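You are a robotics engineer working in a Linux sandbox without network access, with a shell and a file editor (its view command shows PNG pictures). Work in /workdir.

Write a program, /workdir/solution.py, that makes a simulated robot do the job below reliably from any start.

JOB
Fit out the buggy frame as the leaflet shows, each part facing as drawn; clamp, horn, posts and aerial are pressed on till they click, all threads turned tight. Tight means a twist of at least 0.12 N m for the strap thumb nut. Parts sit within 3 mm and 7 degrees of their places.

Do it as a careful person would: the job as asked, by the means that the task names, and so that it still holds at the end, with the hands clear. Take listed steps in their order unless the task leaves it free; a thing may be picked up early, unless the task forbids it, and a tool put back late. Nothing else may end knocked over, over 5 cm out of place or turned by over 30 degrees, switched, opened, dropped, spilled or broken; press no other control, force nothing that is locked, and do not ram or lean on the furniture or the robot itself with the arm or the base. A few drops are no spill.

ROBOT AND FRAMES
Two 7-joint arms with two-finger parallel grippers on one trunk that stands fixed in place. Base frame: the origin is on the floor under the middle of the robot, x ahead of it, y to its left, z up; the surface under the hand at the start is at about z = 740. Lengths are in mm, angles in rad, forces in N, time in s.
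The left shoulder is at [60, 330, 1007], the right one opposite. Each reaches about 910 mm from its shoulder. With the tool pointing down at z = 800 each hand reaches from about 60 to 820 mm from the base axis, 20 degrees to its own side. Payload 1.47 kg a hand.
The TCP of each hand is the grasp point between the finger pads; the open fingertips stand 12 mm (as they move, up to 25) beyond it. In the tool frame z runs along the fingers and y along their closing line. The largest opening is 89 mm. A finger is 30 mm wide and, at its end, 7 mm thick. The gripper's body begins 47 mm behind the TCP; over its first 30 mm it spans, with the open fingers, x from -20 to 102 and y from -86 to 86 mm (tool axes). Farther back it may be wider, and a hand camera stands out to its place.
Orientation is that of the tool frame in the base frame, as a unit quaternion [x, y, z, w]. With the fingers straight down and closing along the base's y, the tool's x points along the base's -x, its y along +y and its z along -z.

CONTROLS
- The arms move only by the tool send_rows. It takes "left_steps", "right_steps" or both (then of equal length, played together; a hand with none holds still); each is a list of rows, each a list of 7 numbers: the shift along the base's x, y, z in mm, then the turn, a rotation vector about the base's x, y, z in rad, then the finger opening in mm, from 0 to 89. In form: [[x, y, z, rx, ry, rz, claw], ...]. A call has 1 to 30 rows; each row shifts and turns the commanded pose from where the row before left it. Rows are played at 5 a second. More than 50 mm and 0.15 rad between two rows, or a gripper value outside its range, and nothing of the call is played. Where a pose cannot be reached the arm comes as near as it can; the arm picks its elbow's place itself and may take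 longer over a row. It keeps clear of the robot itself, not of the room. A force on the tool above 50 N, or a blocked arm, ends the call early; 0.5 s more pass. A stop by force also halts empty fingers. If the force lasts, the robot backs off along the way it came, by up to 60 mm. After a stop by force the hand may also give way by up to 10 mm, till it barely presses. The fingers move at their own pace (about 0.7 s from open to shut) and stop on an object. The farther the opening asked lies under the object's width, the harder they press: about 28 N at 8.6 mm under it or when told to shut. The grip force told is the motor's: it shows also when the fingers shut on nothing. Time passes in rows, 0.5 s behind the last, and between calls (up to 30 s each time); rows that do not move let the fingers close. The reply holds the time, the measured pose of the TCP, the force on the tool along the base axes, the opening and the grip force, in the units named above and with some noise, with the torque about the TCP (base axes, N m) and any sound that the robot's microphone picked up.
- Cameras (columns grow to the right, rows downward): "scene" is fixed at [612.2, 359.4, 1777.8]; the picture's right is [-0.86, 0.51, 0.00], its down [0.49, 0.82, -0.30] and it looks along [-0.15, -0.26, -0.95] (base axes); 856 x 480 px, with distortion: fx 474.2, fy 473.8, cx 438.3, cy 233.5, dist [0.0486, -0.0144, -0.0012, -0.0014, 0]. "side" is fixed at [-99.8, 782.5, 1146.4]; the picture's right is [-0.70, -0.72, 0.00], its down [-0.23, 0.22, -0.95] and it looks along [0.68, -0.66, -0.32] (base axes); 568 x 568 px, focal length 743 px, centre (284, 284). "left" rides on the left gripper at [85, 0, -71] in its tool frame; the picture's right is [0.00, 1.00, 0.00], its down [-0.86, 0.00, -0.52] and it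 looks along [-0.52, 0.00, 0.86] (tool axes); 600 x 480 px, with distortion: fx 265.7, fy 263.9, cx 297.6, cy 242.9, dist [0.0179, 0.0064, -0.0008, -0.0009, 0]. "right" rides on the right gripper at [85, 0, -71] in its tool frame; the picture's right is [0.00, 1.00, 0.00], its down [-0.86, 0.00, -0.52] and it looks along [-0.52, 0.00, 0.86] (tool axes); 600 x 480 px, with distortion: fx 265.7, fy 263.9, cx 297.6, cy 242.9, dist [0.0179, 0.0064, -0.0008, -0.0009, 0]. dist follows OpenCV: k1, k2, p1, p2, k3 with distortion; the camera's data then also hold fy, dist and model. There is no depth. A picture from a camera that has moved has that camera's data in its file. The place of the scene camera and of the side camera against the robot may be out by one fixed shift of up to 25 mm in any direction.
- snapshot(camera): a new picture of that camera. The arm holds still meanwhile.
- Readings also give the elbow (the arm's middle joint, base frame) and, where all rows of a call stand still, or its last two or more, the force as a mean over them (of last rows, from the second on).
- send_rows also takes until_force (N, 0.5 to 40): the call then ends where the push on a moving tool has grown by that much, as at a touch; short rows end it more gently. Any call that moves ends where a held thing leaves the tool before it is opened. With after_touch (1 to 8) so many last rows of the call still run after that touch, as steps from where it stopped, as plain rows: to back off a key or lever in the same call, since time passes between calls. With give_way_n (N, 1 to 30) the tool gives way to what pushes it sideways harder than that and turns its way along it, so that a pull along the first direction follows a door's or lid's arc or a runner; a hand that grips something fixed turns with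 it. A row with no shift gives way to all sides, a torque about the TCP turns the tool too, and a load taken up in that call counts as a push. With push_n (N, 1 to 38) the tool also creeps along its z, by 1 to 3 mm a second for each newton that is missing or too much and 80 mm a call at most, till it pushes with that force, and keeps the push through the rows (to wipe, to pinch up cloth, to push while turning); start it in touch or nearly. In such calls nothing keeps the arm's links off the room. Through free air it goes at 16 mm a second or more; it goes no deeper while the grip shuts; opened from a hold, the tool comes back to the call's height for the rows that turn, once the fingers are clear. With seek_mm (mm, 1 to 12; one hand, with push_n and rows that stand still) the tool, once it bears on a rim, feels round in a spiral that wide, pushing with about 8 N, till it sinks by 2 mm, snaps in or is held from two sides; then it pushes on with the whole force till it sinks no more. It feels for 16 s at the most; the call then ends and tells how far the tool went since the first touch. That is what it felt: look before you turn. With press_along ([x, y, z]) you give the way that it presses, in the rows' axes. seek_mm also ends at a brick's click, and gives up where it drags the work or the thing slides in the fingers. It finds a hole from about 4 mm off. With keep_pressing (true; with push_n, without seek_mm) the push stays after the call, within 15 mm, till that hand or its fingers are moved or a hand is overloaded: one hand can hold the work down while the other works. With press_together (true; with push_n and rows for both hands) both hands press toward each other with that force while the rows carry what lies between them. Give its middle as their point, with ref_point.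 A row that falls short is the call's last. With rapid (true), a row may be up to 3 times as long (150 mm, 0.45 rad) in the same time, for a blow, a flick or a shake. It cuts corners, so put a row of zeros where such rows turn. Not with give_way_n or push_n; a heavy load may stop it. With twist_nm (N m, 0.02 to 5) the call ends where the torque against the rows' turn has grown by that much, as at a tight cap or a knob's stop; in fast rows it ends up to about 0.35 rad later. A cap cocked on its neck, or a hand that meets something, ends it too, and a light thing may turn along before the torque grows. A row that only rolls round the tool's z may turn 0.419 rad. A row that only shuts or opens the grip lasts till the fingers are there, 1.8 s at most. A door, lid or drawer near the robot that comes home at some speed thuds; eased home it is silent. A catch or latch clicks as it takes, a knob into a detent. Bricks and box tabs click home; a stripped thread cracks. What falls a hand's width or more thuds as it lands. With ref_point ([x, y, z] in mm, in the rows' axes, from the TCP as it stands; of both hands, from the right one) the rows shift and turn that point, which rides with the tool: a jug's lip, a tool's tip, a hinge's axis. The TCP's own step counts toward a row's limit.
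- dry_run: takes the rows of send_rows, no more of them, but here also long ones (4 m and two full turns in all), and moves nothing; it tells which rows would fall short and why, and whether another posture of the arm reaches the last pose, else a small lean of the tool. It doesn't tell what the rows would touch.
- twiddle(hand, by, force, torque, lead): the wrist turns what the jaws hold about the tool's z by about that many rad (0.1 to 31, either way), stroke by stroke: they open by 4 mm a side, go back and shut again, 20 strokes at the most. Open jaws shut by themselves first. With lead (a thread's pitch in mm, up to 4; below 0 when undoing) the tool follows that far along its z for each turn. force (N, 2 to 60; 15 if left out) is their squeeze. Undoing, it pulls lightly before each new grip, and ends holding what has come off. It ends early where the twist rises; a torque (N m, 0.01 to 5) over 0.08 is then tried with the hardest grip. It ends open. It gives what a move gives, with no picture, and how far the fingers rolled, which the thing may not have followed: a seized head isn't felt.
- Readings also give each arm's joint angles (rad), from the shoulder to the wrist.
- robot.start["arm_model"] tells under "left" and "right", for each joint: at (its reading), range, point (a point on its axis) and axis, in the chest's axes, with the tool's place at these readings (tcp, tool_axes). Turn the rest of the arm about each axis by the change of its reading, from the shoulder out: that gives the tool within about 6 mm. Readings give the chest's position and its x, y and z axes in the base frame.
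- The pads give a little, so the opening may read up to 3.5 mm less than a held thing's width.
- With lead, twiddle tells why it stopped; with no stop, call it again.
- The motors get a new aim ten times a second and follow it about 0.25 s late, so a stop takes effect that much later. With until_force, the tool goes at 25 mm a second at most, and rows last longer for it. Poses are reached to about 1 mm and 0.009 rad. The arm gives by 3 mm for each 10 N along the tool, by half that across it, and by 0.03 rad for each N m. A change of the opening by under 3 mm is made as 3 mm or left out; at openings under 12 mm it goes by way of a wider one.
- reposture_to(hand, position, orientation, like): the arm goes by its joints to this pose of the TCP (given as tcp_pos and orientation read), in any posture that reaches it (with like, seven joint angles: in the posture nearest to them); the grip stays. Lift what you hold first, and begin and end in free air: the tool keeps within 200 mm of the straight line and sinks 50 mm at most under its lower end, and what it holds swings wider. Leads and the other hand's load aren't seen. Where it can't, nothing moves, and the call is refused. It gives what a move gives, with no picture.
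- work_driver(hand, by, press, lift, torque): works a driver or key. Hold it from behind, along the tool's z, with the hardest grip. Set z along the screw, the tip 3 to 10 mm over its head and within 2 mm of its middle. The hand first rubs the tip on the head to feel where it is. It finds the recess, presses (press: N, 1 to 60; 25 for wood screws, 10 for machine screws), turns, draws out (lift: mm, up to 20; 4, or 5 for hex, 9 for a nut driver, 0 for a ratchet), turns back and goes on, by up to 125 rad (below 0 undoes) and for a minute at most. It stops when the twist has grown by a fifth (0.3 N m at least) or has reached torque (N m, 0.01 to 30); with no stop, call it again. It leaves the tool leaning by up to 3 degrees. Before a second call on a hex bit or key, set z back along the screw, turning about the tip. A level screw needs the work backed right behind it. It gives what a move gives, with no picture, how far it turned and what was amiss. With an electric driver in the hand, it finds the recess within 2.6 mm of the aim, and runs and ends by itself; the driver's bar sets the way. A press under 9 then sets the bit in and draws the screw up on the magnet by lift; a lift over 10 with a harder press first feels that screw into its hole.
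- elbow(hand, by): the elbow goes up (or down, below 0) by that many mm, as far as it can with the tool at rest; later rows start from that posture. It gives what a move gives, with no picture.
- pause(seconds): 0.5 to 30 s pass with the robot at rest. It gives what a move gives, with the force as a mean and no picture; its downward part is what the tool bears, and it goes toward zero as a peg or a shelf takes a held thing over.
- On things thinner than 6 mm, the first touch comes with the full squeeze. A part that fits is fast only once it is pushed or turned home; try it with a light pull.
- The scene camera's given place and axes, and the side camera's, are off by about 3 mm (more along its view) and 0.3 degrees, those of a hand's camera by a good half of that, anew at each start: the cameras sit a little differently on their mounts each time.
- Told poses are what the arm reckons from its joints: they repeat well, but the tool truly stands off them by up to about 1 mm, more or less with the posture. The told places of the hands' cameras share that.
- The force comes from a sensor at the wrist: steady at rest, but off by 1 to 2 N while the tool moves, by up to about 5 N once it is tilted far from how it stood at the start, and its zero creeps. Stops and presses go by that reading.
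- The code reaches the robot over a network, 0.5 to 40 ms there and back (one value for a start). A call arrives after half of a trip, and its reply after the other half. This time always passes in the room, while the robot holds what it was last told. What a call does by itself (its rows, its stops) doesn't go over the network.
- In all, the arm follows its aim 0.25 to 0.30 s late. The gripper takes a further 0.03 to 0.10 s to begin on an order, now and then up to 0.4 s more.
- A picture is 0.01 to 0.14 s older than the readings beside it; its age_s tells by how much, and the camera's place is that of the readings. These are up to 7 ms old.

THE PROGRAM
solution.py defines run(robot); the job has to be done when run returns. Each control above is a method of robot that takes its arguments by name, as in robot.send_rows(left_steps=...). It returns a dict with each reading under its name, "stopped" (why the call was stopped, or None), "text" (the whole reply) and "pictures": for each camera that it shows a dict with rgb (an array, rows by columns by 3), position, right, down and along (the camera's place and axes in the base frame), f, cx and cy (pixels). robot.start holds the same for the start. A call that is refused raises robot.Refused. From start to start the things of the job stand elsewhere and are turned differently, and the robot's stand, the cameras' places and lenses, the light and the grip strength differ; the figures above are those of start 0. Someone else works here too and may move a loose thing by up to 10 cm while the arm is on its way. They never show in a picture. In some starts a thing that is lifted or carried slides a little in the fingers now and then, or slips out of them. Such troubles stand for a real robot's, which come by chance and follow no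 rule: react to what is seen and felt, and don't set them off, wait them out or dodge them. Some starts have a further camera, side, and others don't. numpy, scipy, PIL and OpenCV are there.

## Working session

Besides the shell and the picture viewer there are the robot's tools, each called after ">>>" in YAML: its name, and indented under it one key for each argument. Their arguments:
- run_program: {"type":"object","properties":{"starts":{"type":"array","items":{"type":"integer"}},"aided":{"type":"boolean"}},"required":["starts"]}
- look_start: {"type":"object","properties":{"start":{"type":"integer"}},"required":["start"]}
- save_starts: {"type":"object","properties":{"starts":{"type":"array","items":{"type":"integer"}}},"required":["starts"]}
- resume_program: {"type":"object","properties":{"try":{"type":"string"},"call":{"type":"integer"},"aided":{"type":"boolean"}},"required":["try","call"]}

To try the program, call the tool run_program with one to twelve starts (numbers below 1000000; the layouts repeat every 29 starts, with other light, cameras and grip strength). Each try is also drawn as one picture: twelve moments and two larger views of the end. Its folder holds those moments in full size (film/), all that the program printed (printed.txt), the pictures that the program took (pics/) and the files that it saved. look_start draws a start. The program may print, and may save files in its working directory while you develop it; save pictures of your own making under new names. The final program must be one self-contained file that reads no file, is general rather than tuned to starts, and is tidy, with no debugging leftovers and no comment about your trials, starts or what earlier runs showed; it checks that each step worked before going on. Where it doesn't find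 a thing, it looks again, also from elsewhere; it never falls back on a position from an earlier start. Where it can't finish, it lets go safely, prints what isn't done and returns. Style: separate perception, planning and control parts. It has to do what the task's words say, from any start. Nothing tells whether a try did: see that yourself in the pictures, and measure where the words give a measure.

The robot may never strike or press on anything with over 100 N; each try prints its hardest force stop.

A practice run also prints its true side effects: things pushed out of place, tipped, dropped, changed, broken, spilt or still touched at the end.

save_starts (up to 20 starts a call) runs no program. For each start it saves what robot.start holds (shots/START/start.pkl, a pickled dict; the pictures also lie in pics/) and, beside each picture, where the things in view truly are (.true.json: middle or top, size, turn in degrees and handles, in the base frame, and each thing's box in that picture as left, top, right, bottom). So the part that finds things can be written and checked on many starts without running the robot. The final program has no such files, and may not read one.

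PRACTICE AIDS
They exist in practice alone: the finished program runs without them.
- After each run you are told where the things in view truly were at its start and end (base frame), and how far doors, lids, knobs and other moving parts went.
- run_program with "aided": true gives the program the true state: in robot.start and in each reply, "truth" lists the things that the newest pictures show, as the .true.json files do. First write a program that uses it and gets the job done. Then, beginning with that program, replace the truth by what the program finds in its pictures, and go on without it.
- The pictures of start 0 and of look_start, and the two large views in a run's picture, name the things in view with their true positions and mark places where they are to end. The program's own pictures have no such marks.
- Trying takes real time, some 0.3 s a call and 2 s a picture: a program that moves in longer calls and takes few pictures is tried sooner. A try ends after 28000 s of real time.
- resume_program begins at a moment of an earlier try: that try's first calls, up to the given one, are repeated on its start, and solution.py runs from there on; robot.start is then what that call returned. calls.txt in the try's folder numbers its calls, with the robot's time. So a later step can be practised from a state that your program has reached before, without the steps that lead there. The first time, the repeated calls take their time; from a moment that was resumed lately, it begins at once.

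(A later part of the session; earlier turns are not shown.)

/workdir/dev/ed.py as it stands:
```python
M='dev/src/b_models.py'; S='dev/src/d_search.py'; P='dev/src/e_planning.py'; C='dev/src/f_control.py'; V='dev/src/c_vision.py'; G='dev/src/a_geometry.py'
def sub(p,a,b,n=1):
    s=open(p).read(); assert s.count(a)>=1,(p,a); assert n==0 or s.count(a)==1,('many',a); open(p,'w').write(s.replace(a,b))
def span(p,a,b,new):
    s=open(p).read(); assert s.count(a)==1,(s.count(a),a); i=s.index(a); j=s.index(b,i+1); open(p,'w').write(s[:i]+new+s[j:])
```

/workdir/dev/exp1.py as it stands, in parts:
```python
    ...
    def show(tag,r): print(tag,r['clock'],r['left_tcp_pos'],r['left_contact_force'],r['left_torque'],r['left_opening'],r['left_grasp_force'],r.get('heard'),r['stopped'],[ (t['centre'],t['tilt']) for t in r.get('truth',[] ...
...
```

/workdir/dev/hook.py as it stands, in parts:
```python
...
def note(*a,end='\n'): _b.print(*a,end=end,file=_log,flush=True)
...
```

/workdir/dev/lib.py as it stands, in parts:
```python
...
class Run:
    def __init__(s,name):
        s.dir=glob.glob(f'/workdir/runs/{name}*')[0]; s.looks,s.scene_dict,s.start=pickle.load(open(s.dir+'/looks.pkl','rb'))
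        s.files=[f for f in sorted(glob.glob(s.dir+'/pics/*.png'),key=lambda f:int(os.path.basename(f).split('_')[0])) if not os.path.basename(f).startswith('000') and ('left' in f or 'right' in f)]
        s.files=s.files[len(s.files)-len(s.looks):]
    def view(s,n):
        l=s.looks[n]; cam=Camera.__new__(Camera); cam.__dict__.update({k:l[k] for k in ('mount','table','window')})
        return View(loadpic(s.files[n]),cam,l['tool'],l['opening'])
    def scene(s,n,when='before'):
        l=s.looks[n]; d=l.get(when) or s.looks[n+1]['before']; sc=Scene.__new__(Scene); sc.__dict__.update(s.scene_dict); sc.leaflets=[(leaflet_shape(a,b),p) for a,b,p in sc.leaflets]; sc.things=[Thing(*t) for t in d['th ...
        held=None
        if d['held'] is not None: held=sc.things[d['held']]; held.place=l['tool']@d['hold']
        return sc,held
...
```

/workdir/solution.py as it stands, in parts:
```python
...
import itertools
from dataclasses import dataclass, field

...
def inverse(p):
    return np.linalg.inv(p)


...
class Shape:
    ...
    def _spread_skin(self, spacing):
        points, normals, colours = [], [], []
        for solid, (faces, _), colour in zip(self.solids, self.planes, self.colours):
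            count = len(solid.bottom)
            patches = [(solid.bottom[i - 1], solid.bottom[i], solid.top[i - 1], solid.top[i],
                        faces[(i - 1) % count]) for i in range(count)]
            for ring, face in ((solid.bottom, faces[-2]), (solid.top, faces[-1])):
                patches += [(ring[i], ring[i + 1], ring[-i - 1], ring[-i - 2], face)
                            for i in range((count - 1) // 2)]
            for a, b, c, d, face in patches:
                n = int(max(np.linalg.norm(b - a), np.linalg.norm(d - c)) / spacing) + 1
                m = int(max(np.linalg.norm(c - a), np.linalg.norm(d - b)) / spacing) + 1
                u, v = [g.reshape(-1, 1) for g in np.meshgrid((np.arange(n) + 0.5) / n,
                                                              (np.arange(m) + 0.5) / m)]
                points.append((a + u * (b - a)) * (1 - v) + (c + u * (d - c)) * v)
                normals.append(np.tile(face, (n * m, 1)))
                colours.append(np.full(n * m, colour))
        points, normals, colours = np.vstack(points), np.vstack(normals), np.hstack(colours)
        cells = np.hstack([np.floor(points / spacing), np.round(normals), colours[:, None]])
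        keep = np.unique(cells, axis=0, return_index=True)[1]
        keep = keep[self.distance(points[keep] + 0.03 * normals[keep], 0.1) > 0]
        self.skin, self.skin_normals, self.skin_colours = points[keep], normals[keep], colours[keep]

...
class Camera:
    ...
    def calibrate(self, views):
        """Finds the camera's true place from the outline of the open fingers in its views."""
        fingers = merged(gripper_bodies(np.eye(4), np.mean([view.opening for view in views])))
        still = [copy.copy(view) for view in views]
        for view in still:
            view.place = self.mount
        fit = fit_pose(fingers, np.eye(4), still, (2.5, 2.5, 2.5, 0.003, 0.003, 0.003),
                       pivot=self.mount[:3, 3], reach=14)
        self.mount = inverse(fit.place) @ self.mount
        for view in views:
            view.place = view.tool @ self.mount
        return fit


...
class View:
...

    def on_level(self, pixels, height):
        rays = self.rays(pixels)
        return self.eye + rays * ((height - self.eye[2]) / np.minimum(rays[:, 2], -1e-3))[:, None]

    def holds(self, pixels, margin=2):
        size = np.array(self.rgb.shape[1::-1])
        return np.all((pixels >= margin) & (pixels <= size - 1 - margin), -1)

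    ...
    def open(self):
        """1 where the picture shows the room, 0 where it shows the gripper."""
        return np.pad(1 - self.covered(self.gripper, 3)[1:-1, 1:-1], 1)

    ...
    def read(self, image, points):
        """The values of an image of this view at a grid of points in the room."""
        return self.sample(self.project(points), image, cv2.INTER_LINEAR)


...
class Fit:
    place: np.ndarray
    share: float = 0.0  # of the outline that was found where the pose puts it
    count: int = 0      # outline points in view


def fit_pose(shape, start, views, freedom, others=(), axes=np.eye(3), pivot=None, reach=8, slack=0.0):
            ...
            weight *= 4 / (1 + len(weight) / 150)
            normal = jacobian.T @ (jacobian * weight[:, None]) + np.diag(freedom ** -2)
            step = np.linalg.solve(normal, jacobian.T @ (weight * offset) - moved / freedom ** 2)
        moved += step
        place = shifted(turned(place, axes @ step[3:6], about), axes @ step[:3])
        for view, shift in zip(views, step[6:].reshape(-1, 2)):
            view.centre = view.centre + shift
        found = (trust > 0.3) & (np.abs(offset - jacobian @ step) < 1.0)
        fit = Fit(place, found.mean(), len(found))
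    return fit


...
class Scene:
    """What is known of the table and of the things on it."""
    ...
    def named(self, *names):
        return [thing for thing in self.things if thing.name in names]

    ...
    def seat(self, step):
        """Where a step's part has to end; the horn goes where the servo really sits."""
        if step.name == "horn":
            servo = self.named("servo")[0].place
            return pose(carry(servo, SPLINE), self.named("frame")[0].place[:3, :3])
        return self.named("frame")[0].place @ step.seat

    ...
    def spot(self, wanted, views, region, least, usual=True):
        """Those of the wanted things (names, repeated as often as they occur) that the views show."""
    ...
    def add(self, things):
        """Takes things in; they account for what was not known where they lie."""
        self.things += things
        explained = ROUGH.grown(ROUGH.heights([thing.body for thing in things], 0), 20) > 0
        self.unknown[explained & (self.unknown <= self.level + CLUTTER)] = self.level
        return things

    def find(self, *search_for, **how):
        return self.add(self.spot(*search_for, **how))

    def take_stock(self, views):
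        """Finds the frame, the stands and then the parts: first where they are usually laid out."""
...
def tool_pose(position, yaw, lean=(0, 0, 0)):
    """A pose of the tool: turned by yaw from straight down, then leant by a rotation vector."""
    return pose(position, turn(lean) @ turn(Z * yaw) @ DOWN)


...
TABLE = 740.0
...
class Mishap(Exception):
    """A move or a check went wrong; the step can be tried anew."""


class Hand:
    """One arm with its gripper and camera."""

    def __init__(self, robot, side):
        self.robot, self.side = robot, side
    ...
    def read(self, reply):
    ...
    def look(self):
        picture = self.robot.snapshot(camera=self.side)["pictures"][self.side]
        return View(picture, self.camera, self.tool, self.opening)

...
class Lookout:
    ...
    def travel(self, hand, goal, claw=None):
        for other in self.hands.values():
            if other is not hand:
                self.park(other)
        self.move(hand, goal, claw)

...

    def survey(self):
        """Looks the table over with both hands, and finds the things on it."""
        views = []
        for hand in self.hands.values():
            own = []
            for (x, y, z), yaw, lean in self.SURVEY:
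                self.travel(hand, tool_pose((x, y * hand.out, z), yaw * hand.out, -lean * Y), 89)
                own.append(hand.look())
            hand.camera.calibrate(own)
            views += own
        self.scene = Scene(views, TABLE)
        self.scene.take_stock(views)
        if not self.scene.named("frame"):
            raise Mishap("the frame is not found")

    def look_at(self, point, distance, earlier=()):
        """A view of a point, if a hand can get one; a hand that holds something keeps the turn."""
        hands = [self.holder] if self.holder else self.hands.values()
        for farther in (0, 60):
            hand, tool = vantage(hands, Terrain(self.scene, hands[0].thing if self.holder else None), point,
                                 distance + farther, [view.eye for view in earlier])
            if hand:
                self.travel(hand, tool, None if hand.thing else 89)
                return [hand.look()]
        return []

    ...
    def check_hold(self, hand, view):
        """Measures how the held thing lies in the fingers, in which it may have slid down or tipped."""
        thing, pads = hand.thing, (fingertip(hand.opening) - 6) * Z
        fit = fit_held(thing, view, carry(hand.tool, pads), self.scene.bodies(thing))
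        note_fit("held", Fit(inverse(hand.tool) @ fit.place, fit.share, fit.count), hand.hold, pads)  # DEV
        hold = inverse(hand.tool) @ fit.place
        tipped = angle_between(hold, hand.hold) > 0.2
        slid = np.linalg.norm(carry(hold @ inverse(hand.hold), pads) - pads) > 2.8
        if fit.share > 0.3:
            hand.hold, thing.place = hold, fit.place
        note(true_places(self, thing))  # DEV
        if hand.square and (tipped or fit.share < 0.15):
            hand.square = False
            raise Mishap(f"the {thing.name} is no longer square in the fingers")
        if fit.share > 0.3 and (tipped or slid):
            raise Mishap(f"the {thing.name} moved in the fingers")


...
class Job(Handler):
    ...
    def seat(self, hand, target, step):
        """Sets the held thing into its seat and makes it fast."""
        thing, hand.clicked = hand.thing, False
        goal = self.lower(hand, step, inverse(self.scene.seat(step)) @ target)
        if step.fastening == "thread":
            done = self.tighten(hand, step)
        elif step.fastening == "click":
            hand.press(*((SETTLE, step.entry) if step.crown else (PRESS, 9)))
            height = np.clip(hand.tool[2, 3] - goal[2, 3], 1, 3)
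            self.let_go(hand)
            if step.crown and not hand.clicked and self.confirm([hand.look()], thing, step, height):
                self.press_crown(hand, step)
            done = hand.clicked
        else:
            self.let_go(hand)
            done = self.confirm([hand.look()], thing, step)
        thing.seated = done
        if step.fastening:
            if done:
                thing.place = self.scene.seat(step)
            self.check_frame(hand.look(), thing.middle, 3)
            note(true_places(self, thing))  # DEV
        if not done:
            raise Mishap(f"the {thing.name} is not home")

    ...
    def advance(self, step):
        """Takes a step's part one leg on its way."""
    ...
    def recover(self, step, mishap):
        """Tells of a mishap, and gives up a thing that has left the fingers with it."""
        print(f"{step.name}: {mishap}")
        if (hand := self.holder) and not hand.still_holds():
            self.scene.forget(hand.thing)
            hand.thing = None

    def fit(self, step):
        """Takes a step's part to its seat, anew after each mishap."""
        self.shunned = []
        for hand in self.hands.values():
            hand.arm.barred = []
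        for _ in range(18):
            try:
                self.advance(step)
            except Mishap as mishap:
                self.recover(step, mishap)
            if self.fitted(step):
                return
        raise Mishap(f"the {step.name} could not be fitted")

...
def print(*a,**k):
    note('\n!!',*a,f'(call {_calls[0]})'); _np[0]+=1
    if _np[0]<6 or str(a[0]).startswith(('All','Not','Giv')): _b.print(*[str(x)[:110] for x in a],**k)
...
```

```bash
cd /workdir; cat dev/build.sh; bash dev/build.sh; awk 'length>120{print FILENAME": "FNR": "length}' solution.py; python3 - <<'E'
import ast,collections,re
src=open('solution.py').read(); t=ast.parse(src)
loads=collections.Counter(); attrs=collections.Counter()
for n in ast.walk(t):
    if isinstance(n,ast.Name) and isinstance(n.ctx,ast.Load): loads[n.id]+=1
    if isinstance(n,ast.Attribute) and isinstance(n.ctx,ast.Load): attrs[n.attr]+=1
for n in t.body:
    if isinstance(n,(ast.Import,ast.ImportFrom)):
        for a in n.names:
            if not loads[(a.asname or a.name)]: print('import',a.name)
    elif isinstance(n,(ast.FunctionDef,ast.ClassDef)):
        if not loads[n.name]: print('def',n.name)
    elif isinstance(n,ast.Assign):
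        for x in ast.walk(n):
            if isinstance(x,ast.Name) and isinstance(x.ctx,ast.Store) and not loads[x.id]: print('global',x.id)
for c in t.body:
    if isinstance(c,ast.ClassDef):
        for m in c.body:
            if isinstance(m,ast.FunctionDef) and not m.name.startswith('__') and not attrs[m.name]: print('method',c.name,m.name)
            if isinstance(m,ast.AnnAssign) and not attrs[m.target.id]: print('field',c.name,m.target.id)
        for x in ast.walk(c):
            if isinstance(x,ast.Attribute) and isinstance(x.ctx,ast.Store) and not attrs[x.attr]: print('attr',c.name,x.attr)
for f in ast.walk(t):
    if isinstance(f,ast.FunctionDef):
        st={x.id for x in ast.walk(f) if isinstance(x,ast.Name) and isinstance(x.ctx,ast.Store)}|{a.arg for a in f.args.args}
        ld={x.id for x in ast.walk(f) if isinstance(x,ast.Name) and isinstance(x.ctx,ast.Load)}
        if st-ld-{'_','self'}: print('local',f.name,st-ld-{'_','self'})
print(re.findall(r'note\w*\(|DEV|true_places',src))
E
grep -n "\.count\b\|calibrate\|\.find(" solution.py dev/*.py | cut -c1-170
```

```text
# build.sh            -> final program (lines marked "# DEV" are left out)
# build.sh dev [RESUME [ONLY]] -> with the hook
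cd /workdir
if [ -z "$1" ]; then cat dev/src/*.py | grep -v '# DEV$' > solution.py
else cat dev/src/*.py > solution.py
  R=None; [ -n "$2" ] && [ "$2" != "-" ] && R="'/workdir/runs/$2.pkl'"
  printf '\n\nRESUME=%s\nONLY=%s\n' "$R" "${3:-None}" >> solution.py; cat dev/hook.py >> solution.py; [ -n "$EXTRA" ] && cat dev/$EXTRA >> solution.py
fi
python3 -c "import ast;ast.parse(open('/workdir/solution.py').read())"; wc -l solution.py
2402 solution.py
import field
global _
global _
def run
attr Shape skin_normals
method View on_level
field Fit count
[]
solution.py:522:    def calibrate(self, views):
solution.py:1139:            self.find([name], views, self.top, 0.45)
solution.py:1143:        self.find([name for name in self.missing() if name in RACKED], views, racked, 0.45)
solution.py:1152:                self.find(self.missing(), views, region, least)
solution.py:1232:                self.find([thing.name], [view], ROUGH.around(thing.middle, 130), 0.55)
solution.py:1950:            hand.camera.calibrate(own)
solution.py:2026:        self.scene.find([thing.name], views, ROUGH.around(thing.middle, 130), 0.6)
solution.py:2165:        for found in self.scene.find([thing.name], views, ROUGH.around(thing.middle, 50), 0.55, usual=False):
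dev/ed.py:3:    s=open(p).read(); assert s.count(a)>=1,(p,a); assert n==0 or s.count(a)==1,('many',a); open(p,'w').write(s.replace(a,b))
dev/ed.py:5:    s=open(p).read(); assert s.count(a)==1,(s.count(a),a); i=s.index(a); j=s.index(b,i+1); open(p,'w').write(s[:i]+new+s[j:])
dev/hook.py:14:    note(f"{name} {fit.share:.2f}/{fit.count}",*(carry(change,near)-near).round(1),"|",*np.degrees(rotvec_of(change[:3,:3])).round(1),end="; ")
dev/lib.py:26:        fit=cam.calibrate([v for v in vs if v.opening>88])
dev/lib.py:29:        if verbose: print(s,h,'share',round(fit.share,2),fit.count,'corr',C[:3,3],rotvec_of(C[:3,:3])*1000,'mount',cam.mount[:3,3])
dev/lib.py:71:    print(f"{name} {fit.share:.2f}/{fit.count}",*(carry(change,near)-near).round(1),"|",*np.degrees(rotvec_of(change[:3,:3])).round(1),end="; ")
dev/t_flip.py:10:        print(a,round(t.place[2,2]),round(fit.share,2),fit.count,round(col,2),carry(fit.place,shape.middle).round(1),end=' | ')
dev/t_held.py:10:        if slide or fit.share<0.45 or not a.endswith('all') or angle_between(before,fit.place)>0.08: print(name[-3:],n,th.name,f'{fit.share:.2f}/{fit.cou
```

```bash
cd /workdir; grep -n "on_level\|skin_normals" dev/*.py | cut -c1-100 | head; python3 - <<'E'
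exec(open('dev/ed.py').read())
sub(G,'from dataclasses import dataclass, field','from dataclasses import dataclass')
sub(G,'self.skin, self.skin_normals, self.skin_colours = points[keep], normals[keep], colours[keep]','self.skin, self.skin_colours = points[keep], colours[keep]')
span(V,'    def on_level(self','    def holds(','')
sub(V,'''            view.place = view.tool @ self.mount
        return fit
''','''            view.place = view.tool @ self.mount
''')
sub(V,'''    count: int = 0      # outline points in view
''','')
sub(V,'fit = Fit(place, found.mean(), len(found))','fit = Fit(place, found.mean())')
sub(C,'Fit(inverse(hand.tool) @ fit.place, fit.share, fit.count)','Fit(inverse(hand.tool) @ fit.place, fit.share)')
sub('dev/hook.py','/{fit.count}','')
sub(S,'''    def find(self, *search_for, **how):
        return self.add(self.spot(*search_for, **how))
''','''    def find(self, wanted, views, region, least, usual=True):
        """Takes in those of the wanted things that the views show."""
        return self.add(self.spot(wanted, views, region, least, usual))
''')
span(C,'    def survey(self):','    def look_at(','''    def survey(self):
        """Looks the table over with both hands and finds the things on it; again, from elsewhere, if need be."""
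        views = []
        for aside in (0, 40, 80):
            for hand in self.hands.values():
                own = []
                for (x, y, z), yaw, lean in self.SURVEY:
                    self.travel(hand, tool_pose((x, (y + aside) * hand.out, z), yaw * hand.out, -lean * Y), 89)
                    own.append(hand.look())
                hand.camera.calibrate(own)
                views += own
            self.scene = Scene(views, TABLE)
            self.scene.take_stock(views)
            if self.scene.named("frame"):
                return
        raise Mishap("the frame is not found")

''')
sub(C,'''    """A move or a check went wrong; the step can be tried anew."""

''','''    """A move or a check went wrong; the step can be tried anew."""


# A picture that the reckoning cannot cope with is dealt with like a mishap.
TROUBLES = (Mishap, ArithmeticError, LookupError, ValueError, cv2.error)

''')
sub(C,'''                self.advance(step)
            except Mishap as mishap:''','''                self.advance(step)
            except TROUBLES as mishap:''')
sub(C,'''                thing.place = self.scene.seat(step)
            except Mishap as mishap:''','''                thing.place = self.scene.seat(step)
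            except TROUBLES as mishap:''')
sub(C,'''                return
            except Mishap as mishap:
                print(f"withdrawing''','''                return
            except TROUBLES as mishap:
                print(f"withdrawing''')
sub(C,'''    except Mishap as mishap:
        print(f"Giving up''','''    except TROUBLES as mishap:
        print(f"Giving up''')
sub(C,'''        print(f"{step.name}: {mishap}")
''','''        print(f"{step.name}: {mishap}")
        note(*[__import__("traceback").format_exc()] * (not isinstance(mishap, Mishap)), end="")  # DEV
''')
E
sed -i 's/fit=cam.calibrate(\(.*\))$/cam.calibrate(\1); verbose=False/; s#/{fit.count}##' dev/lib.py
bash dev/build.sh; awk 'length>120{print FILENAME": "FNR": "length}' solution.py; grep -n -B3 -A3 '^def mirrored' solution.py;  grep -n -B4 -A1 '^class Thing\|^# Control\|^# Planning\|^# Percep\|^# Models' solution.py; python3 -c "
import solution; print('ok')"; cp solution.py dev/final_v1.py
```

```text
2403 solution.py
109-    return rod(colour, (x, y, low), (x, y, high), radius, end_radius, sides, sharp)
110-
111-
112:def mirrored(half):
113-    """An outline from its half on one side of the first axis."""
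114-    return list(half) + [(a, -b) for a, b in reversed(half) if b]
115-
214-        return depth, which
215-
216-
217-# ======================================================================================
218:# Models of the things
219-# ======================================================================================
--
495-    """One shape from several bodies (shape, pose)."""
496-    return Shape([Solid(s.colour, carry(place, s.bottom), carry(place, s.top), s.sharp)
497-                  for shape, place in bodies for s in shape.solids], 1.5)
498-# ======================================================================================
499:# Perception
500-# ======================================================================================
--
769-    return grid[np.argmax(scores * (1 - 0.02 * (grid ** 2).sum(1)))] * freedom
770-
771-
772-@dataclass(eq=False)
773:class Thing:
774-    name: str
--
1232-        for thing in self.things:
1233-            if thing.seated or thing.name == "frame":
1234-                thing.place = change @ thing.place
1235-# ======================================================================================
1236:# Planning
1237-# ======================================================================================
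--
1720-            yield tools
1721-
1722-
1723-# ======================================================================================
1724:# Control
1725-# ======================================================================================
ok
```

```bash
cd /workdir; printf '\n\n' >> dev/src/b_models.py; printf '\n\n' >> dev/src/d_search.py; bash dev/build.sh; grep -n -B4 '^# Planning\|^# Percep' solution.py; python3 -c "
import solution; print('ok')"; cp solution.py dev/final_v1.py; df -h /workdir | tail -1; du -sh runs
```

```text
2407 solution.py
497-                  for shape, place in bodies for s in shape.solids], 1.5)
498-
499-
500-# ======================================================================================
501:# Perception
--
1236-                thing.place = change @ thing.place
1237-
1238-
1239-# ======================================================================================
1240:# Planning
ok
/dev/vda        252G  7.4G   74G  10% /
5.8G	runs
```

>>> run_program:
  starts: [194,195,196,197,198,199,200,201,202,203]
  aided: false

```text
start 194: the program ran to its end; ended at 1262 s after 762 calls; force stops 0; side effects: none; picture: runs/042_start194/film.png
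truly, at the start (base frame, mm): buggy motor middle [498.0, 348.0, 758.0], turned -140.0 degrees; speed controller middle [808.0, 191.0, 751.0], turned 144.0 degrees; receiver middle [423.0, 169.0, 749.0], turned -104.0 degrees; steering servo middle [383.0, -135.0, 762.0], turned 59.0 degrees; drive pack middle [372.0, 285.0, 751.0], turned 83.0 degrees; pack strap middle [449.0, -105.0, 749.0], turned -95.0 degrees; front buffer middle [525.0, 250.0, 749.0], turned -87.0 degrees; buffer brace middle [372.0, -306.0, 748.0], turned -103.0 degrees; short red damper stay middle [651.0, -255.0, 767.0], turned -83.0 degrees; tall blue damper stay middle [657.0, -311.0, 774.0], turned -83.0 degrees; motor clamp middle [414.0, 41.0, 748.0], turned -83.0 degrees; strap thumb nut middle [418.0, -241.0, 746.0], turned -115.0 degrees; body post middle [539.0, -266.0, 778.0], turned -83.0 degrees; strap thumb nut middle [349.0, -254.0, 746.0], turned 179.0 degrees; body post middle [546.0, -325.0, 778.0], turned -83.0 degrees; servo horn middle [361.0, -69.0, 746.0], turned -29.0 degrees
truly, at the end (base frame, mm): buggy motor middle [614.0, 78.0, 762.0], turned -90.0 degrees; speed controller middle [612.0, 18.0, 755.0], turned 90.0 degrees; receiver middle [612.0, -24.0, 753.0], turned -90.0 degrees; steering servo middle [611.0, -67.0, 766.0], turned -90.0 degrees; drive pack middle [538.0, 6.0, 755.0], turned 90.0 degrees; pack strap middle [538.0, 6.0, 776.0], turned -90.0 degrees; front buffer middle [574.0, -182.0, 753.0], turned -91.0 degrees; buffer brace middle [574.0, -180.0, 770.0], turned 90.0 degrees; short red damper stay middle [574.0, -122.0, 789.0], turned -90.0 degrees; tall blue damper stay middle [576.0, 137.0, 796.0], turned 89.0 degrees; motor clamp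 middle [614.0, 72.0, 767.0], turned 89.0 degrees; strap thumb nut middle [537.0, -71.0, 779.0], turned -110.0 degrees; body post middle [602.0, -180.0, 797.0], turned -114.0 degrees; strap thumb nut middle [538.0, 85.0, 779.0], turned 54.0 degrees; body post middle [546.0, -179.0, 797.0], turned -70.0 degrees; servo horn middle [602.0, -77.0, 791.0], turned -90.0 degrees
motor: the motor is not home
clamp: the clamp does not go into its seat
All parts are fitted.

start 195: the program ran to its end; ended at 1429 s after 833 calls; force stops 0; side effects: none; picture: runs/042_start195/film.png
truly, at the start (base frame, mm): buggy motor middle [746.0, 202.0, 758.0], turned -9.0 degrees; speed controller middle [458.0, 185.0, 751.0], turned -126.0 degrees; receiver middle [451.0, 253.0, 749.0], turned -47.0 degrees; steering servo middle [427.0, -269.0, 762.0], turned -161.0 degrees; drive pack middle [453.0, 46.0, 751.0], turned 178.0 degrees; pack strap middle [488.0, -97.0, 749.0], turned -90.0 degrees; front buffer middle [509.0, 317.0, 749.0], turned 95.0 degrees; buffer brace middle [420.0, -123.0, 748.0], turned -26.0 degrees; short red damper stay middle [684.0, -272.0, 767.0], turned -90.0 degrees; tall blue damper stay middle [684.0, -328.0, 774.0], turned -90.0 degrees; motor clamp middle [629.0, 351.0, 748.0], turned 96.0 degrees; strap thumb nut middle [446.0, -19.0, 746.0], turned 157.0 degrees; body post middle [572.0, -269.0, 778.0], turned -90.0 degrees; strap thumb nut middle [813.0, -290.0, 746.0], turned 154.0 degrees; body post middle [572.0, -329.0, 778.0], turned -90.0 degrees; servo horn middle [610.0, -240.0, 749.0], turned 90.0 degrees
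truly, at the end (base frame, mm): buggy motor middle [680.0, 72.0, 762.0], turned -95.0 degrees; speed controller middle [675.0, 12.0, 755.0], turned -94.0 degrees; receiver middle [672.0, -30.0, 753.0], turned 86.0 degrees; steering servo middle [668.0, -73.0, 766.0], turned -94.0 degrees; drive pack middle [600.0, 5.0, 755.0], turned -94.0 degrees; pack strap middle [600.0, 6.0, 776.0], turned 86.0 degrees; front buffer middle [623.0, -185.0, 753.0], turned -94.0 degrees; buffer brace middle [624.0, -183.0, 770.0], turned 86.0 degrees; short red damper stay middle [628.0, -125.0, 789.0], turned 86.0 degrees; tall blue damper stay middle [647.0, 133.0, 796.0], turned -94.0 degrees; motor clamp middle [680.0, 66.0, 767.0], turned 86.0 degrees; strap thumb nut middle [594.0, -72.0, 779.0], turned 11.0 degrees; body post middle [652.0, -185.0, 797.0], turned 41.0 degrees; strap thumb nut middle [605.0, 83.0, 779.0], turned -54.0 degrees; body post middle [596.0, -181.0, 797.0], turned -20.0 degrees; servo horn middle [658.0, -83.0, 791.0], turned -93.0 degrees
motor: the motor is not home
aerial: the aerial moved in the fingers
aerial: the aerial is not home
aerial: the aerial is not where it was
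aerial: the fingers missed the aerial
aerial: the fingers missed the aerial
All parts are fitted.

start 196: the program ran to its end; ended at 1206 s after 670 calls; force stops 0; side effects: none; picture: runs/042_start196/film.png
truly, at the start (base frame, mm): buggy motor middle [637.0, 204.0, 758.0], turned 85.0 degrees; speed controller middle [420.0, 163.0, 751.0], turned 9.0 degrees; receiver middle [249.0, -156.0, 749.0], turned 53.0 degrees; steering servo middle [280.0, -385.0, 762.0], turned 78.0 degrees; drive pack middle [318.0, 0.0, 751.0], turned -104.0 degrees; pack strap middle [331.0, -199.0, 749.0], turned -90.0 degrees; front buffer middle [544.0, 105.0, 749.0], turned -97.0 degrees; buffer brace middle [268.0, -245.0, 748.0], turned 147.0 degrees; short red damper stay middle [563.0, -373.0, 767.0], turned -90.0 degrees; tall blue damper stay middle [563.0, -429.0, 774.0], turned -90.0 degrees; motor clamp middle [346.0, 205.0, 748.0], turned -72.0 degrees; strap thumb nut middle [329.0, -468.0, 746.0], turned -25.0 degrees; body post middle [451.0, -372.0, 778.0], turned -90.0 degrees; strap thumb nut middle [485.0, -343.0, 750.0], turned 18.0 degrees; body post middle [451.0, -432.0, 778.0], turned -90.0 degrees; servo horn middle [409.0, -369.0, 755.0], turned 5.0 degrees
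truly, at the end (base frame, mm): buggy motor middle [516.0, -23.0, 762.0], turned -90.0 degrees; speed controller middle [514.0, -83.0, 755.0], turned -90.0 degrees; receiver middle [514.0, -125.0, 753.0], turned -90.0 degrees; steering servo middle [514.0, -168.0, 766.0], turned -90.0 degrees; drive pack middle [440.0, -96.0, 755.0], turned -90.0 degrees; pack strap middle [440.0, -96.0, 776.0], turned 91.0 degrees; front buffer middle [478.0, -284.0, 753.0], turned -90.0 degrees; buffer brace middle [478.0, -281.0, 770.0], turned 90.0 degrees; short red damper stay middle [478.0, -224.0, 789.0], turned -90.0 degrees; tall blue damper stay middle [477.0, 34.0, 796.0], turned -89.0 degrees; motor clamp middle [515.0, -29.0, 767.0], turned 90.0 degrees; strap thumb nut middle [439.0, -18.0, 779.0], turned -62.0 degrees; body post middle [507.0, -281.0, 797.0], turned -164.0 degrees; strap thumb nut middle [440.0, -174.0, 779.0], turned 60.0 degrees; body post middle [451.0, -282.0, 797.0], turned 29.0 degrees; servo horn middle [505.0, -178.0, 791.0], turned -89.0 degrees
motor: the motor is not home
All parts are fitted.

start 197: the program ran to its end; ended at 1175 s after 681 calls; force stops 0; side effects: none; picture: runs/042_start197/film.png
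truly, at the start (base frame, mm): buggy motor middle [489.0, 420.0, 758.0], turned -23.0 degrees; speed controller middle [794.0, 336.0, 751.0], turned 50.0 degrees; receiver middle [380.0, 392.0, 749.0], turned -179.0 degrees; steering servo middle [365.0, -222.0, 762.0], turned 18.0 degrees; drive pack middle [402.0, 132.0, 751.0], turned -89.0 degrees; pack strap middle [444.0, -65.0, 749.0], turned -87.0 degrees; front buffer middle [479.0, 261.0, 749.0], turned 107.0 degrees; buffer brace middle [342.0, 195.0, 748.0], turned 171.0 degrees; short red damper stay middle [650.0, -203.0, 767.0], turned -90.0 degrees; tall blue damper stay middle [650.0, -259.0, 774.0], turned -90.0 degrees; motor clamp middle [567.0, 339.0, 748.0], turned 103.0 degrees; strap thumb nut middle [350.0, -13.0, 746.0], turned -108.0 degrees; body post middle [538.0, -201.0, 778.0], turned -90.0 degrees; strap thumb nut middle [401.0, -168.0, 746.0], turned -111.0 degrees; body post middle [538.0, -261.0, 778.0], turned -90.0 degrees; servo horn middle [784.0, -263.0, 746.0], turned -143.0 degrees
truly, at the end (base frame, mm): buggy motor middle [617.0, 124.0, 762.0], turned -94.0 degrees; speed controller middle [612.0, 63.0, 755.0], turned -93.0 degrees; receiver middle [609.0, 22.0, 753.0], turned 87.0 degrees; steering servo middle [606.0, -22.0, 766.0], turned -94.0 degrees; drive pack middle [537.0, 56.0, 755.0], turned 86.0 degrees; pack strap middle [537.0, 57.0, 776.0], turned -93.0 degrees; front buffer middle [563.0, -134.0, 753.0], turned -94.0 degrees; buffer brace middle [563.0, -132.0, 770.0], turned 86.0 degrees; short red damper stay middle [567.0, -73.0, 789.0], turned -93.0 degrees; tall blue damper stay middle [583.0, 184.0, 796.0], turned -94.0 degrees; motor clamp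 middle [617.0, 118.0, 767.0], turned 86.0 degrees; strap thumb nut middle [532.0, -22.0, 779.0], turned 137.0 degrees; body post middle [591.0, -133.0, 797.0], turned -62.0 degrees; strap thumb nut middle [542.0, 134.0, 779.0], turned -73.0 degrees; body post middle [535.0, -130.0, 797.0], turned 103.0 degrees; servo horn middle [596.0, -31.0, 791.0], turned -93.0 degrees
receiver: the fingers missed the receiver
motor: the motor is not home
All parts are fitted.

start 198: the program ran to its end; ended at 1273 s after 724 calls; force stops 0; side effects: none; picture: runs/042_start198/film.png
truly, at the start (base frame, mm): buggy motor middle [837.0, 334.0, 758.0], turned -134.0 degrees; speed controller middle [637.0, 335.0, 751.0], turned 48.0 degrees; receiver middle [537.0, 298.0, 749.0], turned 125.0 degrees; steering servo middle [461.0, -314.0, 762.0], turned 108.0 degrees; drive pack middle [497.0, 110.0, 751.0], turned -106.0 degrees; pack strap middle [558.0, -80.0, 749.0], turned -91.0 degrees; front buffer middle [628.0, 204.0, 749.0], turned -89.0 degrees; buffer brace middle [487.0, -99.0, 748.0], turned 126.0 degrees; short red damper stay middle [748.0, -243.0, 767.0], turned -76.0 degrees; tall blue damper stay middle [762.0, -297.0, 774.0], turned -76.0 degrees; motor clamp middle [454.0, 320.0, 748.0], turned -79.0 degrees; strap thumb nut middle [479.0, -171.0, 746.0], turned 150.0 degrees; body post middle [639.0, -268.0, 778.0], turned -76.0 degrees; strap thumb nut middle [880.0, -225.0, 746.0], turned -177.0 degrees; body post middle [654.0, -326.0, 778.0], turned -76.0 degrees; servo horn middle [529.0, -265.0, 746.0], turned -44.0 degrees
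truly, at the end (base frame, mm): buggy motor middle [715.0, 80.0, 762.0], turned -90.0 degrees; speed controller middle [714.0, 20.0, 755.0], turned 89.0 degrees; receiver middle [714.0, -22.0, 753.0], turned -90.0 degrees; steering servo middle [713.0, -66.0, 766.0], turned -91.0 degrees; drive pack middle [640.0, 8.0, 755.0], turned -91.0 degrees; pack strap middle [639.0, 8.0, 776.0], turned 89.0 degrees; front buffer middle [676.0, -180.0, 753.0], turned -90.0 degrees; buffer brace middle [676.0, -178.0, 770.0], turned 90.0 degrees; short red damper stay middle [676.0, -120.0, 789.0], turned 90.0 degrees; tall blue damper stay middle [679.0, 138.0, 796.0], turned -90.0 degrees; motor clamp middle [716.0, 74.0, 767.0], turned -91.0 degrees; strap thumb nut middle [639.0, -69.0, 779.0], turned 143.0 degrees; body post middle [704.0, -178.0, 797.0], turned 179.0 degrees; strap thumb nut middle [640.0, 87.0, 779.0], turned -51.0 degrees; body post middle [648.0, -177.0, 797.0], turned -61.0 degrees; servo horn middle [704.0, -75.0, 791.0], turned -94.0 degrees
clamp: the clamp moved in the fingers
clamp: the right hand fell short
All parts are fitted.

start 199: the program ran to its end; ended at 1442 s after 856 calls; force stops 0; side effects: none; picture: runs/042_start199/film.png
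truly, at the start (base frame, mm): buggy motor middle [452.0, 221.0, 758.0], turned -175.0 degrees; speed controller middle [339.0, 148.0, 751.0], turned 112.0 degrees; receiver middle [485.0, 279.0, 749.0], turned -46.0 degrees; steering servo middle [257.0, -160.0, 762.0], turned -175.0 degrees; drive pack middle [280.0, 32.0, 751.0], turned 106.0 degrees; pack strap middle [320.0, -167.0, 749.0], turned -81.0 degrees; front buffer middle [442.0, 159.0, 749.0], turned -91.0 degrees; buffer brace middle [319.0, -439.0, 748.0], turned 36.0 degrees; short red damper stay middle [550.0, -293.0, 767.0], turned -91.0 degrees; tall blue damper stay middle [549.0, -349.0, 774.0], turned -91.0 degrees; motor clamp middle [408.0, 302.0, 748.0], turned -153.0 degrees; strap thumb nut middle [303.0, -342.0, 746.0], turned -167.0 degrees; body post middle [438.0, -290.0, 778.0], turned -91.0 degrees; strap thumb nut middle [265.0, -296.0, 746.0], turned -83.0 degrees; body post middle [437.0, -350.0, 778.0], turned -91.0 degrees; servo horn middle [633.0, -260.0, 746.0], turned 38.0 degrees
truly, at the end (base frame, mm): buggy motor middle [518.0, 31.0, 762.0], turned -91.0 degrees; speed controller middle [517.0, -29.0, 755.0], turned 89.0 degrees; receiver middle [516.0, -71.0, 753.0], turned 89.0 degrees; steering servo middle [515.0, -114.0, 766.0], turned -91.0 degrees; drive pack middle [443.0, -40.0, 755.0], turned 89.0 degrees; pack strap middle [443.0, -39.0, 776.0], turned -91.0 degrees; front buffer middle [477.0, -229.0, 753.0], turned -91.0 degrees; buffer brace middle [477.0, -226.0, 770.0], turned 89.0 degrees; short red damper stay middle [479.0, -168.0, 789.0], turned -91.0 degrees; tall blue damper stay middle [483.0, 90.0, 796.0], turned 89.0 degrees; motor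 clamp middle [520.0, 25.0, 767.0], turned 89.0 degrees; strap thumb nut middle [444.0, 39.0, 779.0], turned -15.0 degrees; body post middle [505.0, -227.0, 797.0], turned 163.0 degrees; strap thumb nut middle [441.0, -117.0, 779.0], turned -179.0 degrees; body post middle [449.0, -226.0, 797.0], turned 58.0 degrees; servo horn middle [506.0, -124.0, 791.0], turned -91.0 degrees
horn: the horn is not home
strap: the fingers missed the strap
tall stay: the tall stay moved in the fingers
tall stay: the tall stay does not go into its seat
post: the post is no longer square in the fingers
All parts are fitted.

start 200: the program ran to its end; ended at 1220 s after 698 calls; force stops 0; side effects: none; picture: runs/042_start200/film.png
truly, at the start (base frame, mm): buggy motor middle [562.0, 347.0, 762.0], turned 92.0 degrees; speed controller middle [378.0, 332.0, 751.0], turned -130.0 degrees; receiver middle [657.0, 203.0, 749.0], turned -89.0 degrees; steering servo middle [276.0, -122.0, 762.0], turned -115.0 degrees; drive pack middle [278.0, 1.0, 751.0], turned 90.0 degrees; pack strap middle [342.0, -92.0, 749.0], turned -84.0 degrees; front buffer middle [407.0, 223.0, 749.0], turned -94.0 degrees; buffer brace middle [286.0, 164.0, 748.0], turned 28.0 degrees; short red damper stay middle [554.0, -256.0, 767.0], turned -88.0 degrees; tall blue damper stay middle [557.0, -312.0, 774.0], turned -88.0 degrees; motor clamp middle [459.0, 313.0, 748.0], turned -147.0 degrees; strap thumb nut middle [291.0, -222.0, 746.0], turned 12.0 degrees; body post middle [442.0, -259.0, 778.0], turned -88.0 degrees; strap thumb nut middle [604.0, -97.0, 746.0], turned -106.0 degrees; body post middle [445.0, -319.0, 778.0], turned -88.0 degrees; servo horn middle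 [296.0, -323.0, 746.0], turned -54.0 degrees
truly, at the end (base frame, mm): buggy motor middle [517.0, 81.0, 762.0], turned -91.0 degrees; speed controller middle [514.0, 20.0, 755.0], turned 89.0 degrees; receiver middle [514.0, -23.0, 753.0], turned -90.0 degrees; steering servo middle [513.0, -66.0, 766.0], turned -90.0 degrees; drive pack middle [440.0, 8.0, 755.0], turned 90.0 degrees; pack strap middle [441.0, 8.0, 776.0], turned 90.0 degrees; front buffer middle [477.0, -180.0, 753.0], turned -90.0 degrees; buffer brace middle [477.0, -178.0, 770.0], turned -90.0 degrees; short red damper stay middle [477.0, -120.0, 789.0], turned 90.0 degrees; tall blue damper stay middle [480.0, 138.0, 796.0], turned 90.0 degrees; motor clamp middle [517.0, 74.0, 767.0], turned 89.0 degrees; strap thumb nut middle [441.0, 86.0, 779.0], turned 170.0 degrees; body post middle [505.0, -178.0, 797.0], turned 123.0 degrees; strap thumb nut middle [440.0, -70.0, 779.0], turned 98.0 degrees; body post middle [449.0, -178.0, 797.0], turned -71.0 degrees; servo horn middle [504.0, -76.0, 791.0], turned -90.0 degrees
receiver: the fingers missed the receiver
motor: the motor is not home
horn: the horn is not home
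All parts are fitted.

start 201: the program ran to its end; ended at 1096 s after 609 calls; force stops 0; side effects: none; picture: runs/042_start201/film.png
truly, at the start (base frame, mm): buggy motor middle [509.0, 262.0, 758.0], turned -143.0 degrees; speed controller middle [676.0, 202.0, 751.0], turned -21.0 degrees; receiver middle [387.0, 131.0, 749.0], turned -148.0 degrees; steering servo middle [269.0, -390.0, 762.0], turned 33.0 degrees; drive pack middle [294.0, 11.0, 751.0], turned 131.0 degrees; pack strap middle [328.0, -196.0, 749.0], turned -78.0 degrees; front buffer middle [550.0, 112.0, 749.0], turned -91.0 degrees; buffer brace middle [256.0, -271.0, 748.0], turned 178.0 degrees; short red damper stay middle [564.0, -364.0, 767.0], turned -93.0 degrees; tall blue damper stay middle [561.0, -420.0, 774.0], turned -93.0 degrees; motor clamp middle [298.0, 166.0, 748.0], turned -49.0 degrees; strap thumb nut middle [324.0, -453.0, 746.0], turned 141.0 degrees; body post middle [452.0, -356.0, 778.0], turned -93.0 degrees; strap thumb nut middle [641.0, -325.0, 746.0], turned -97.0 degrees; body post middle [449.0, -416.0, 778.0], turned -93.0 degrees; servo horn middle [322.0, -370.0, 746.0], turned -142.0 degrees
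truly, at the end (base frame, mm): buggy motor middle [517.0, -23.0, 762.0], turned -91.0 degrees; speed controller middle [514.0, -84.0, 755.0], turned 89.0 degrees; receiver middle [514.0, -126.0, 753.0], turned 89.0 degrees; steering servo middle [513.0, -169.0, 766.0], turned -91.0 degrees; drive pack middle [440.0, -95.0, 755.0], turned 89.0 degrees; pack strap middle [440.0, -95.0, 776.0], turned -91.0 degrees; front buffer middle [476.0, -285.0, 753.0], turned -91.0 degrees; buffer brace middle [476.0, -282.0, 770.0], turned -91.0 degrees; short red damper stay middle [476.0, -223.0, 789.0], turned -91.0 degrees; tall blue damper stay middle [480.0, 34.0, 796.0], turned -91.0 degrees; motor clamp middle [517.0, -30.0, 767.0], turned 89.0 degrees; strap thumb nut middle [441.0, -17.0, 779.0], turned -63.0 degrees; body post middle [503.0, -282.0, 797.0], turned 159.0 degrees; strap thumb nut middle [439.0, -173.0, 779.0], turned 25.0 degrees; body post middle [447.0, -281.0, 797.0], turned -78.0 degrees; servo horn middle [504.0, -179.0, 791.0], turned -88.0 degrees
receiver: the fingers missed the receiver
motor: the motor is not home
All parts are fitted.

start 202: the program ran to its end; ended at 1378 s after 801 calls; force stops 0; side effects: none; picture: runs/042_start202/film.png
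truly, at the start (base frame, mm): buggy motor middle [718.0, 223.0, 758.0], turned 142.0 degrees; speed controller middle [642.0, 259.0, 751.0], turned -111.0 degrees; receiver middle [351.0, 238.0, 749.0], turned -50.0 degrees; steering servo middle [230.0, -244.0, 762.0], turned 145.0 degrees; drive pack middle [278.0, 191.0, 751.0], turned -91.0 degrees; pack strap middle [344.0, -106.0, 749.0], turned -88.0 degrees; front buffer middle [452.0, 215.0, 749.0], turned -90.0 degrees; buffer brace middle [260.0, -108.0, 748.0], turned -130.0 degrees; short red damper stay middle [550.0, -253.0, 767.0], turned -90.0 degrees; tall blue damper stay middle [550.0, -309.0, 774.0], turned -90.0 degrees; motor clamp middle [300.0, 40.0, 748.0], turned 90.0 degrees; strap thumb nut middle [294.0, -187.0, 746.0], turned -3.0 degrees; body post middle [438.0, -251.0, 778.0], turned -90.0 degrees; strap thumb nut middle [352.0, -357.0, 746.0], turned -23.0 degrees; body post middle [438.0, -311.0, 778.0], turned -90.0 degrees; servo horn middle [372.0, -230.0, 752.0], turned 113.0 degrees
truly, at the end (base frame, mm): buggy motor middle [511.0, 78.0, 762.0], turned -91.0 degrees; speed controller middle [508.0, 17.0, 755.0], turned 89.0 degrees; receiver middle [508.0, -25.0, 753.0], turned 89.0 degrees; steering servo middle [508.0, -68.0, 766.0], turned -91.0 degrees; drive pack middle [434.0, 6.0, 755.0], turned -91.0 degrees; pack strap middle [434.0, 5.0, 776.0], turned 89.0 degrees; front buffer middle [470.0, -183.0, 753.0], turned -91.0 degrees; buffer brace middle [470.0, -181.0, 770.0], turned 89.0 degrees; short red damper stay middle [470.0, -122.0, 789.0], turned -91.0 degrees; tall blue damper stay middle [473.0, 135.0, 796.0], turned -91.0 degrees; motor clamp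 middle [511.0, 71.0, 767.0], turned 90.0 degrees; strap thumb nut middle [433.0, -72.0, 779.0], turned -162.0 degrees; body post middle [498.0, -181.0, 797.0], turned 13.0 degrees; strap thumb nut middle [435.0, 84.0, 779.0], turned -71.0 degrees; body post middle [442.0, -180.0, 797.0], turned -136.0 degrees; servo horn middle [498.0, -78.0, 791.0], turned -92.0 degrees
servo: the servo slipped
motor: the motor is not home
aerial: the aerial moved in the fingers
All parts are fitted.

start 203: the program ran to its end; ended at 1391 s after 797 calls; force stops 0; side effects: none; picture: runs/042_start203/film.png
truly, at the start (base frame, mm): buggy motor middle [557.0, 420.0, 758.0], turned 94.0 degrees; speed controller middle [463.0, 416.0, 751.0], turned 44.0 degrees; receiver middle [356.0, 371.0, 749.0], turned -46.0 degrees; steering servo middle [397.0, -137.0, 762.0], turned -110.0 degrees; drive pack middle [393.0, 224.0, 751.0], turned 168.0 degrees; pack strap middle [453.0, 13.0, 749.0], turned -92.0 degrees; front buffer middle [470.0, 301.0, 749.0], turned -87.0 degrees; buffer brace middle [355.0, 111.0, 748.0], turned 163.0 degrees; short red damper stay middle [636.0, -146.0, 767.0], turned -87.0 degrees; tall blue damper stay middle [639.0, -202.0, 774.0], turned -87.0 degrees; motor clamp middle [740.0, 376.0, 748.0], turned 102.0 degrees; strap thumb nut middle [361.0, 15.0, 746.0], turned 72.0 degrees; body post middle [524.0, -149.0, 778.0], turned -87.0 degrees; strap thumb nut middle [771.0, -179.0, 746.0], turned -18.0 degrees; body post middle [527.0, -209.0, 778.0], turned -87.0 degrees; servo horn middle [397.0, -30.0, 746.0], turned 104.0 degrees
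truly, at the end (base frame, mm): buggy motor middle [619.0, 181.0, 762.0], turned -88.0 degrees; speed controller middle [620.0, 120.0, 755.0], turned 92.0 degrees; receiver middle [621.0, 79.0, 753.0], turned -88.0 degrees; steering servo middle [622.0, 36.0, 766.0], turned -88.0 degrees; drive pack middle [546.0, 106.0, 755.0], turned 92.0 degrees; pack strap middle [545.0, 106.0, 776.0], turned -88.0 degrees; front buffer middle [589.0, -81.0, 753.0], turned -88.0 degrees; buffer brace middle [589.0, -79.0, 770.0], turned -88.0 degrees; short red damper stay middle [588.0, -20.0, 789.0], turned -88.0 degrees; tall blue damper stay middle [580.0, 238.0, 796.0], turned 92.0 degrees; motor clamp middle [619.0, 175.0, 767.0], turned 92.0 degrees; strap thumb nut middle [548.0, 29.0, 779.0], turned -144.0 degrees; body post middle [618.0, -77.0, 797.0], turned -25.0 degrees; strap thumb nut middle [543.0, 184.0, 779.0], turned -107.0 degrees; body post middle [562.0, -79.0, 797.0], turned -54.0 degrees; servo horn middle [613.0, 25.0, 791.0], turned -88.0 degrees
motor: the motor is not home
clamp: the fingers missed the clamp
All parts are fitted.
```

View /workdir/runs/042_start195/film.png

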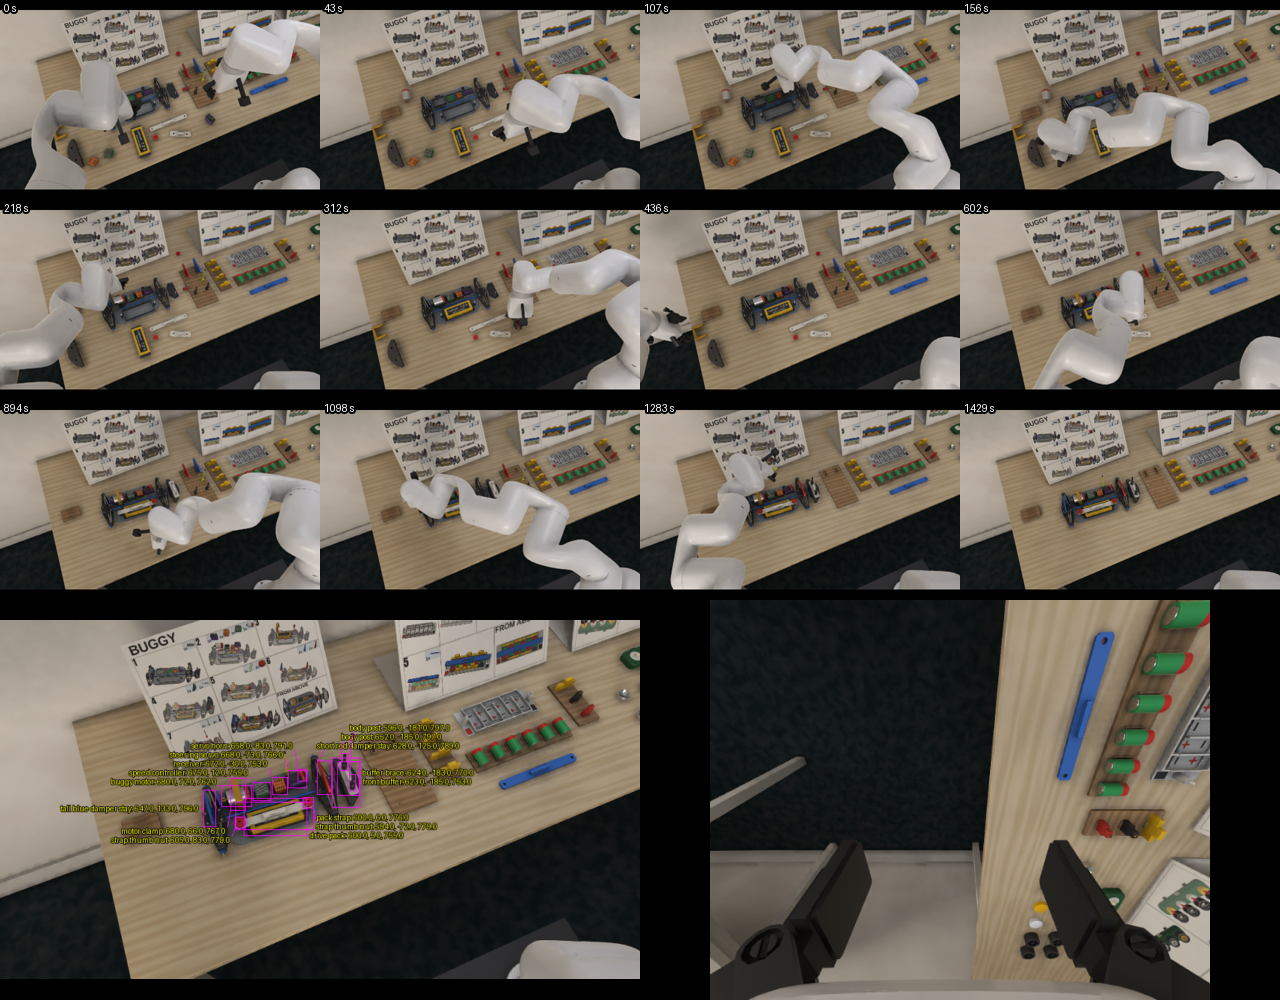

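```bash
cd /workdir; ls runs/042_start195 runs/042_start195/film; ls runs/042_start195/pics | tail -6; tail -5 runs/042_start195/calls.txt | cut -c1-250; ls start0/pics
```

```text
runs/042_start195:
calls.txt
film
film.png
pics
printed.txt
solution.py

runs/042_start195/film:
00_0s.png
01_43s.png
02_107s.png
03_156s.png
04_218s.png
05_312s.png
06_436s.png
07_602s.png
08_894s.png
09_1098s.png
10_1283s.png
11_1429s.png
879_left.json
879_left.png
882_left.json
882_left.png
887_left.json
887_left.png
829 1421.2 s dry_run
830 1423.7 s send_rows
831 1423.7 s snapshot
832 1424.1 s dry_run
833 1429.1 s send_rows
000_left.json
000_left.png
000_right.json
000_right.png
000_scene.json
000_scene.png
000_side.json
000_side.png
```

```bash
cd /workdir; cat > dev/ends.py <<'E'
"""ends.py RUN: for each start, the crop round the aerial's seat in the last hand pictures"""
import sys,glob,json,os,numpy as np,cv2
tiles=[]
for d in sorted(glob.glob(f'runs/{sys.argv[1]}_start*')):
    pics=sorted(glob.glob(d+'/pics/*.png'),key=lambda p:int(os.path.basename(p).split('_')[0]))[-3:]
    row=[cv2.resize(cv2.imread(p),(400,320),interpolation=cv2.INTER_AREA) for p in (pics[0],pics[2])]
    im=np.hstack(row); cv2.putText(im,d[-3:],(4,24),0,0.8,(0,255,255),2); tiles.append(im)
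if len(tiles)%2: tiles.append(tiles[0]*0)
cv2.imwrite('out/ends.png',np.vstack([np.hstack(tiles[i:i+2]) for i in range(0,len(tiles),2)]))
E
python3 dev/ends.py 042
```

```text
(no output)
```

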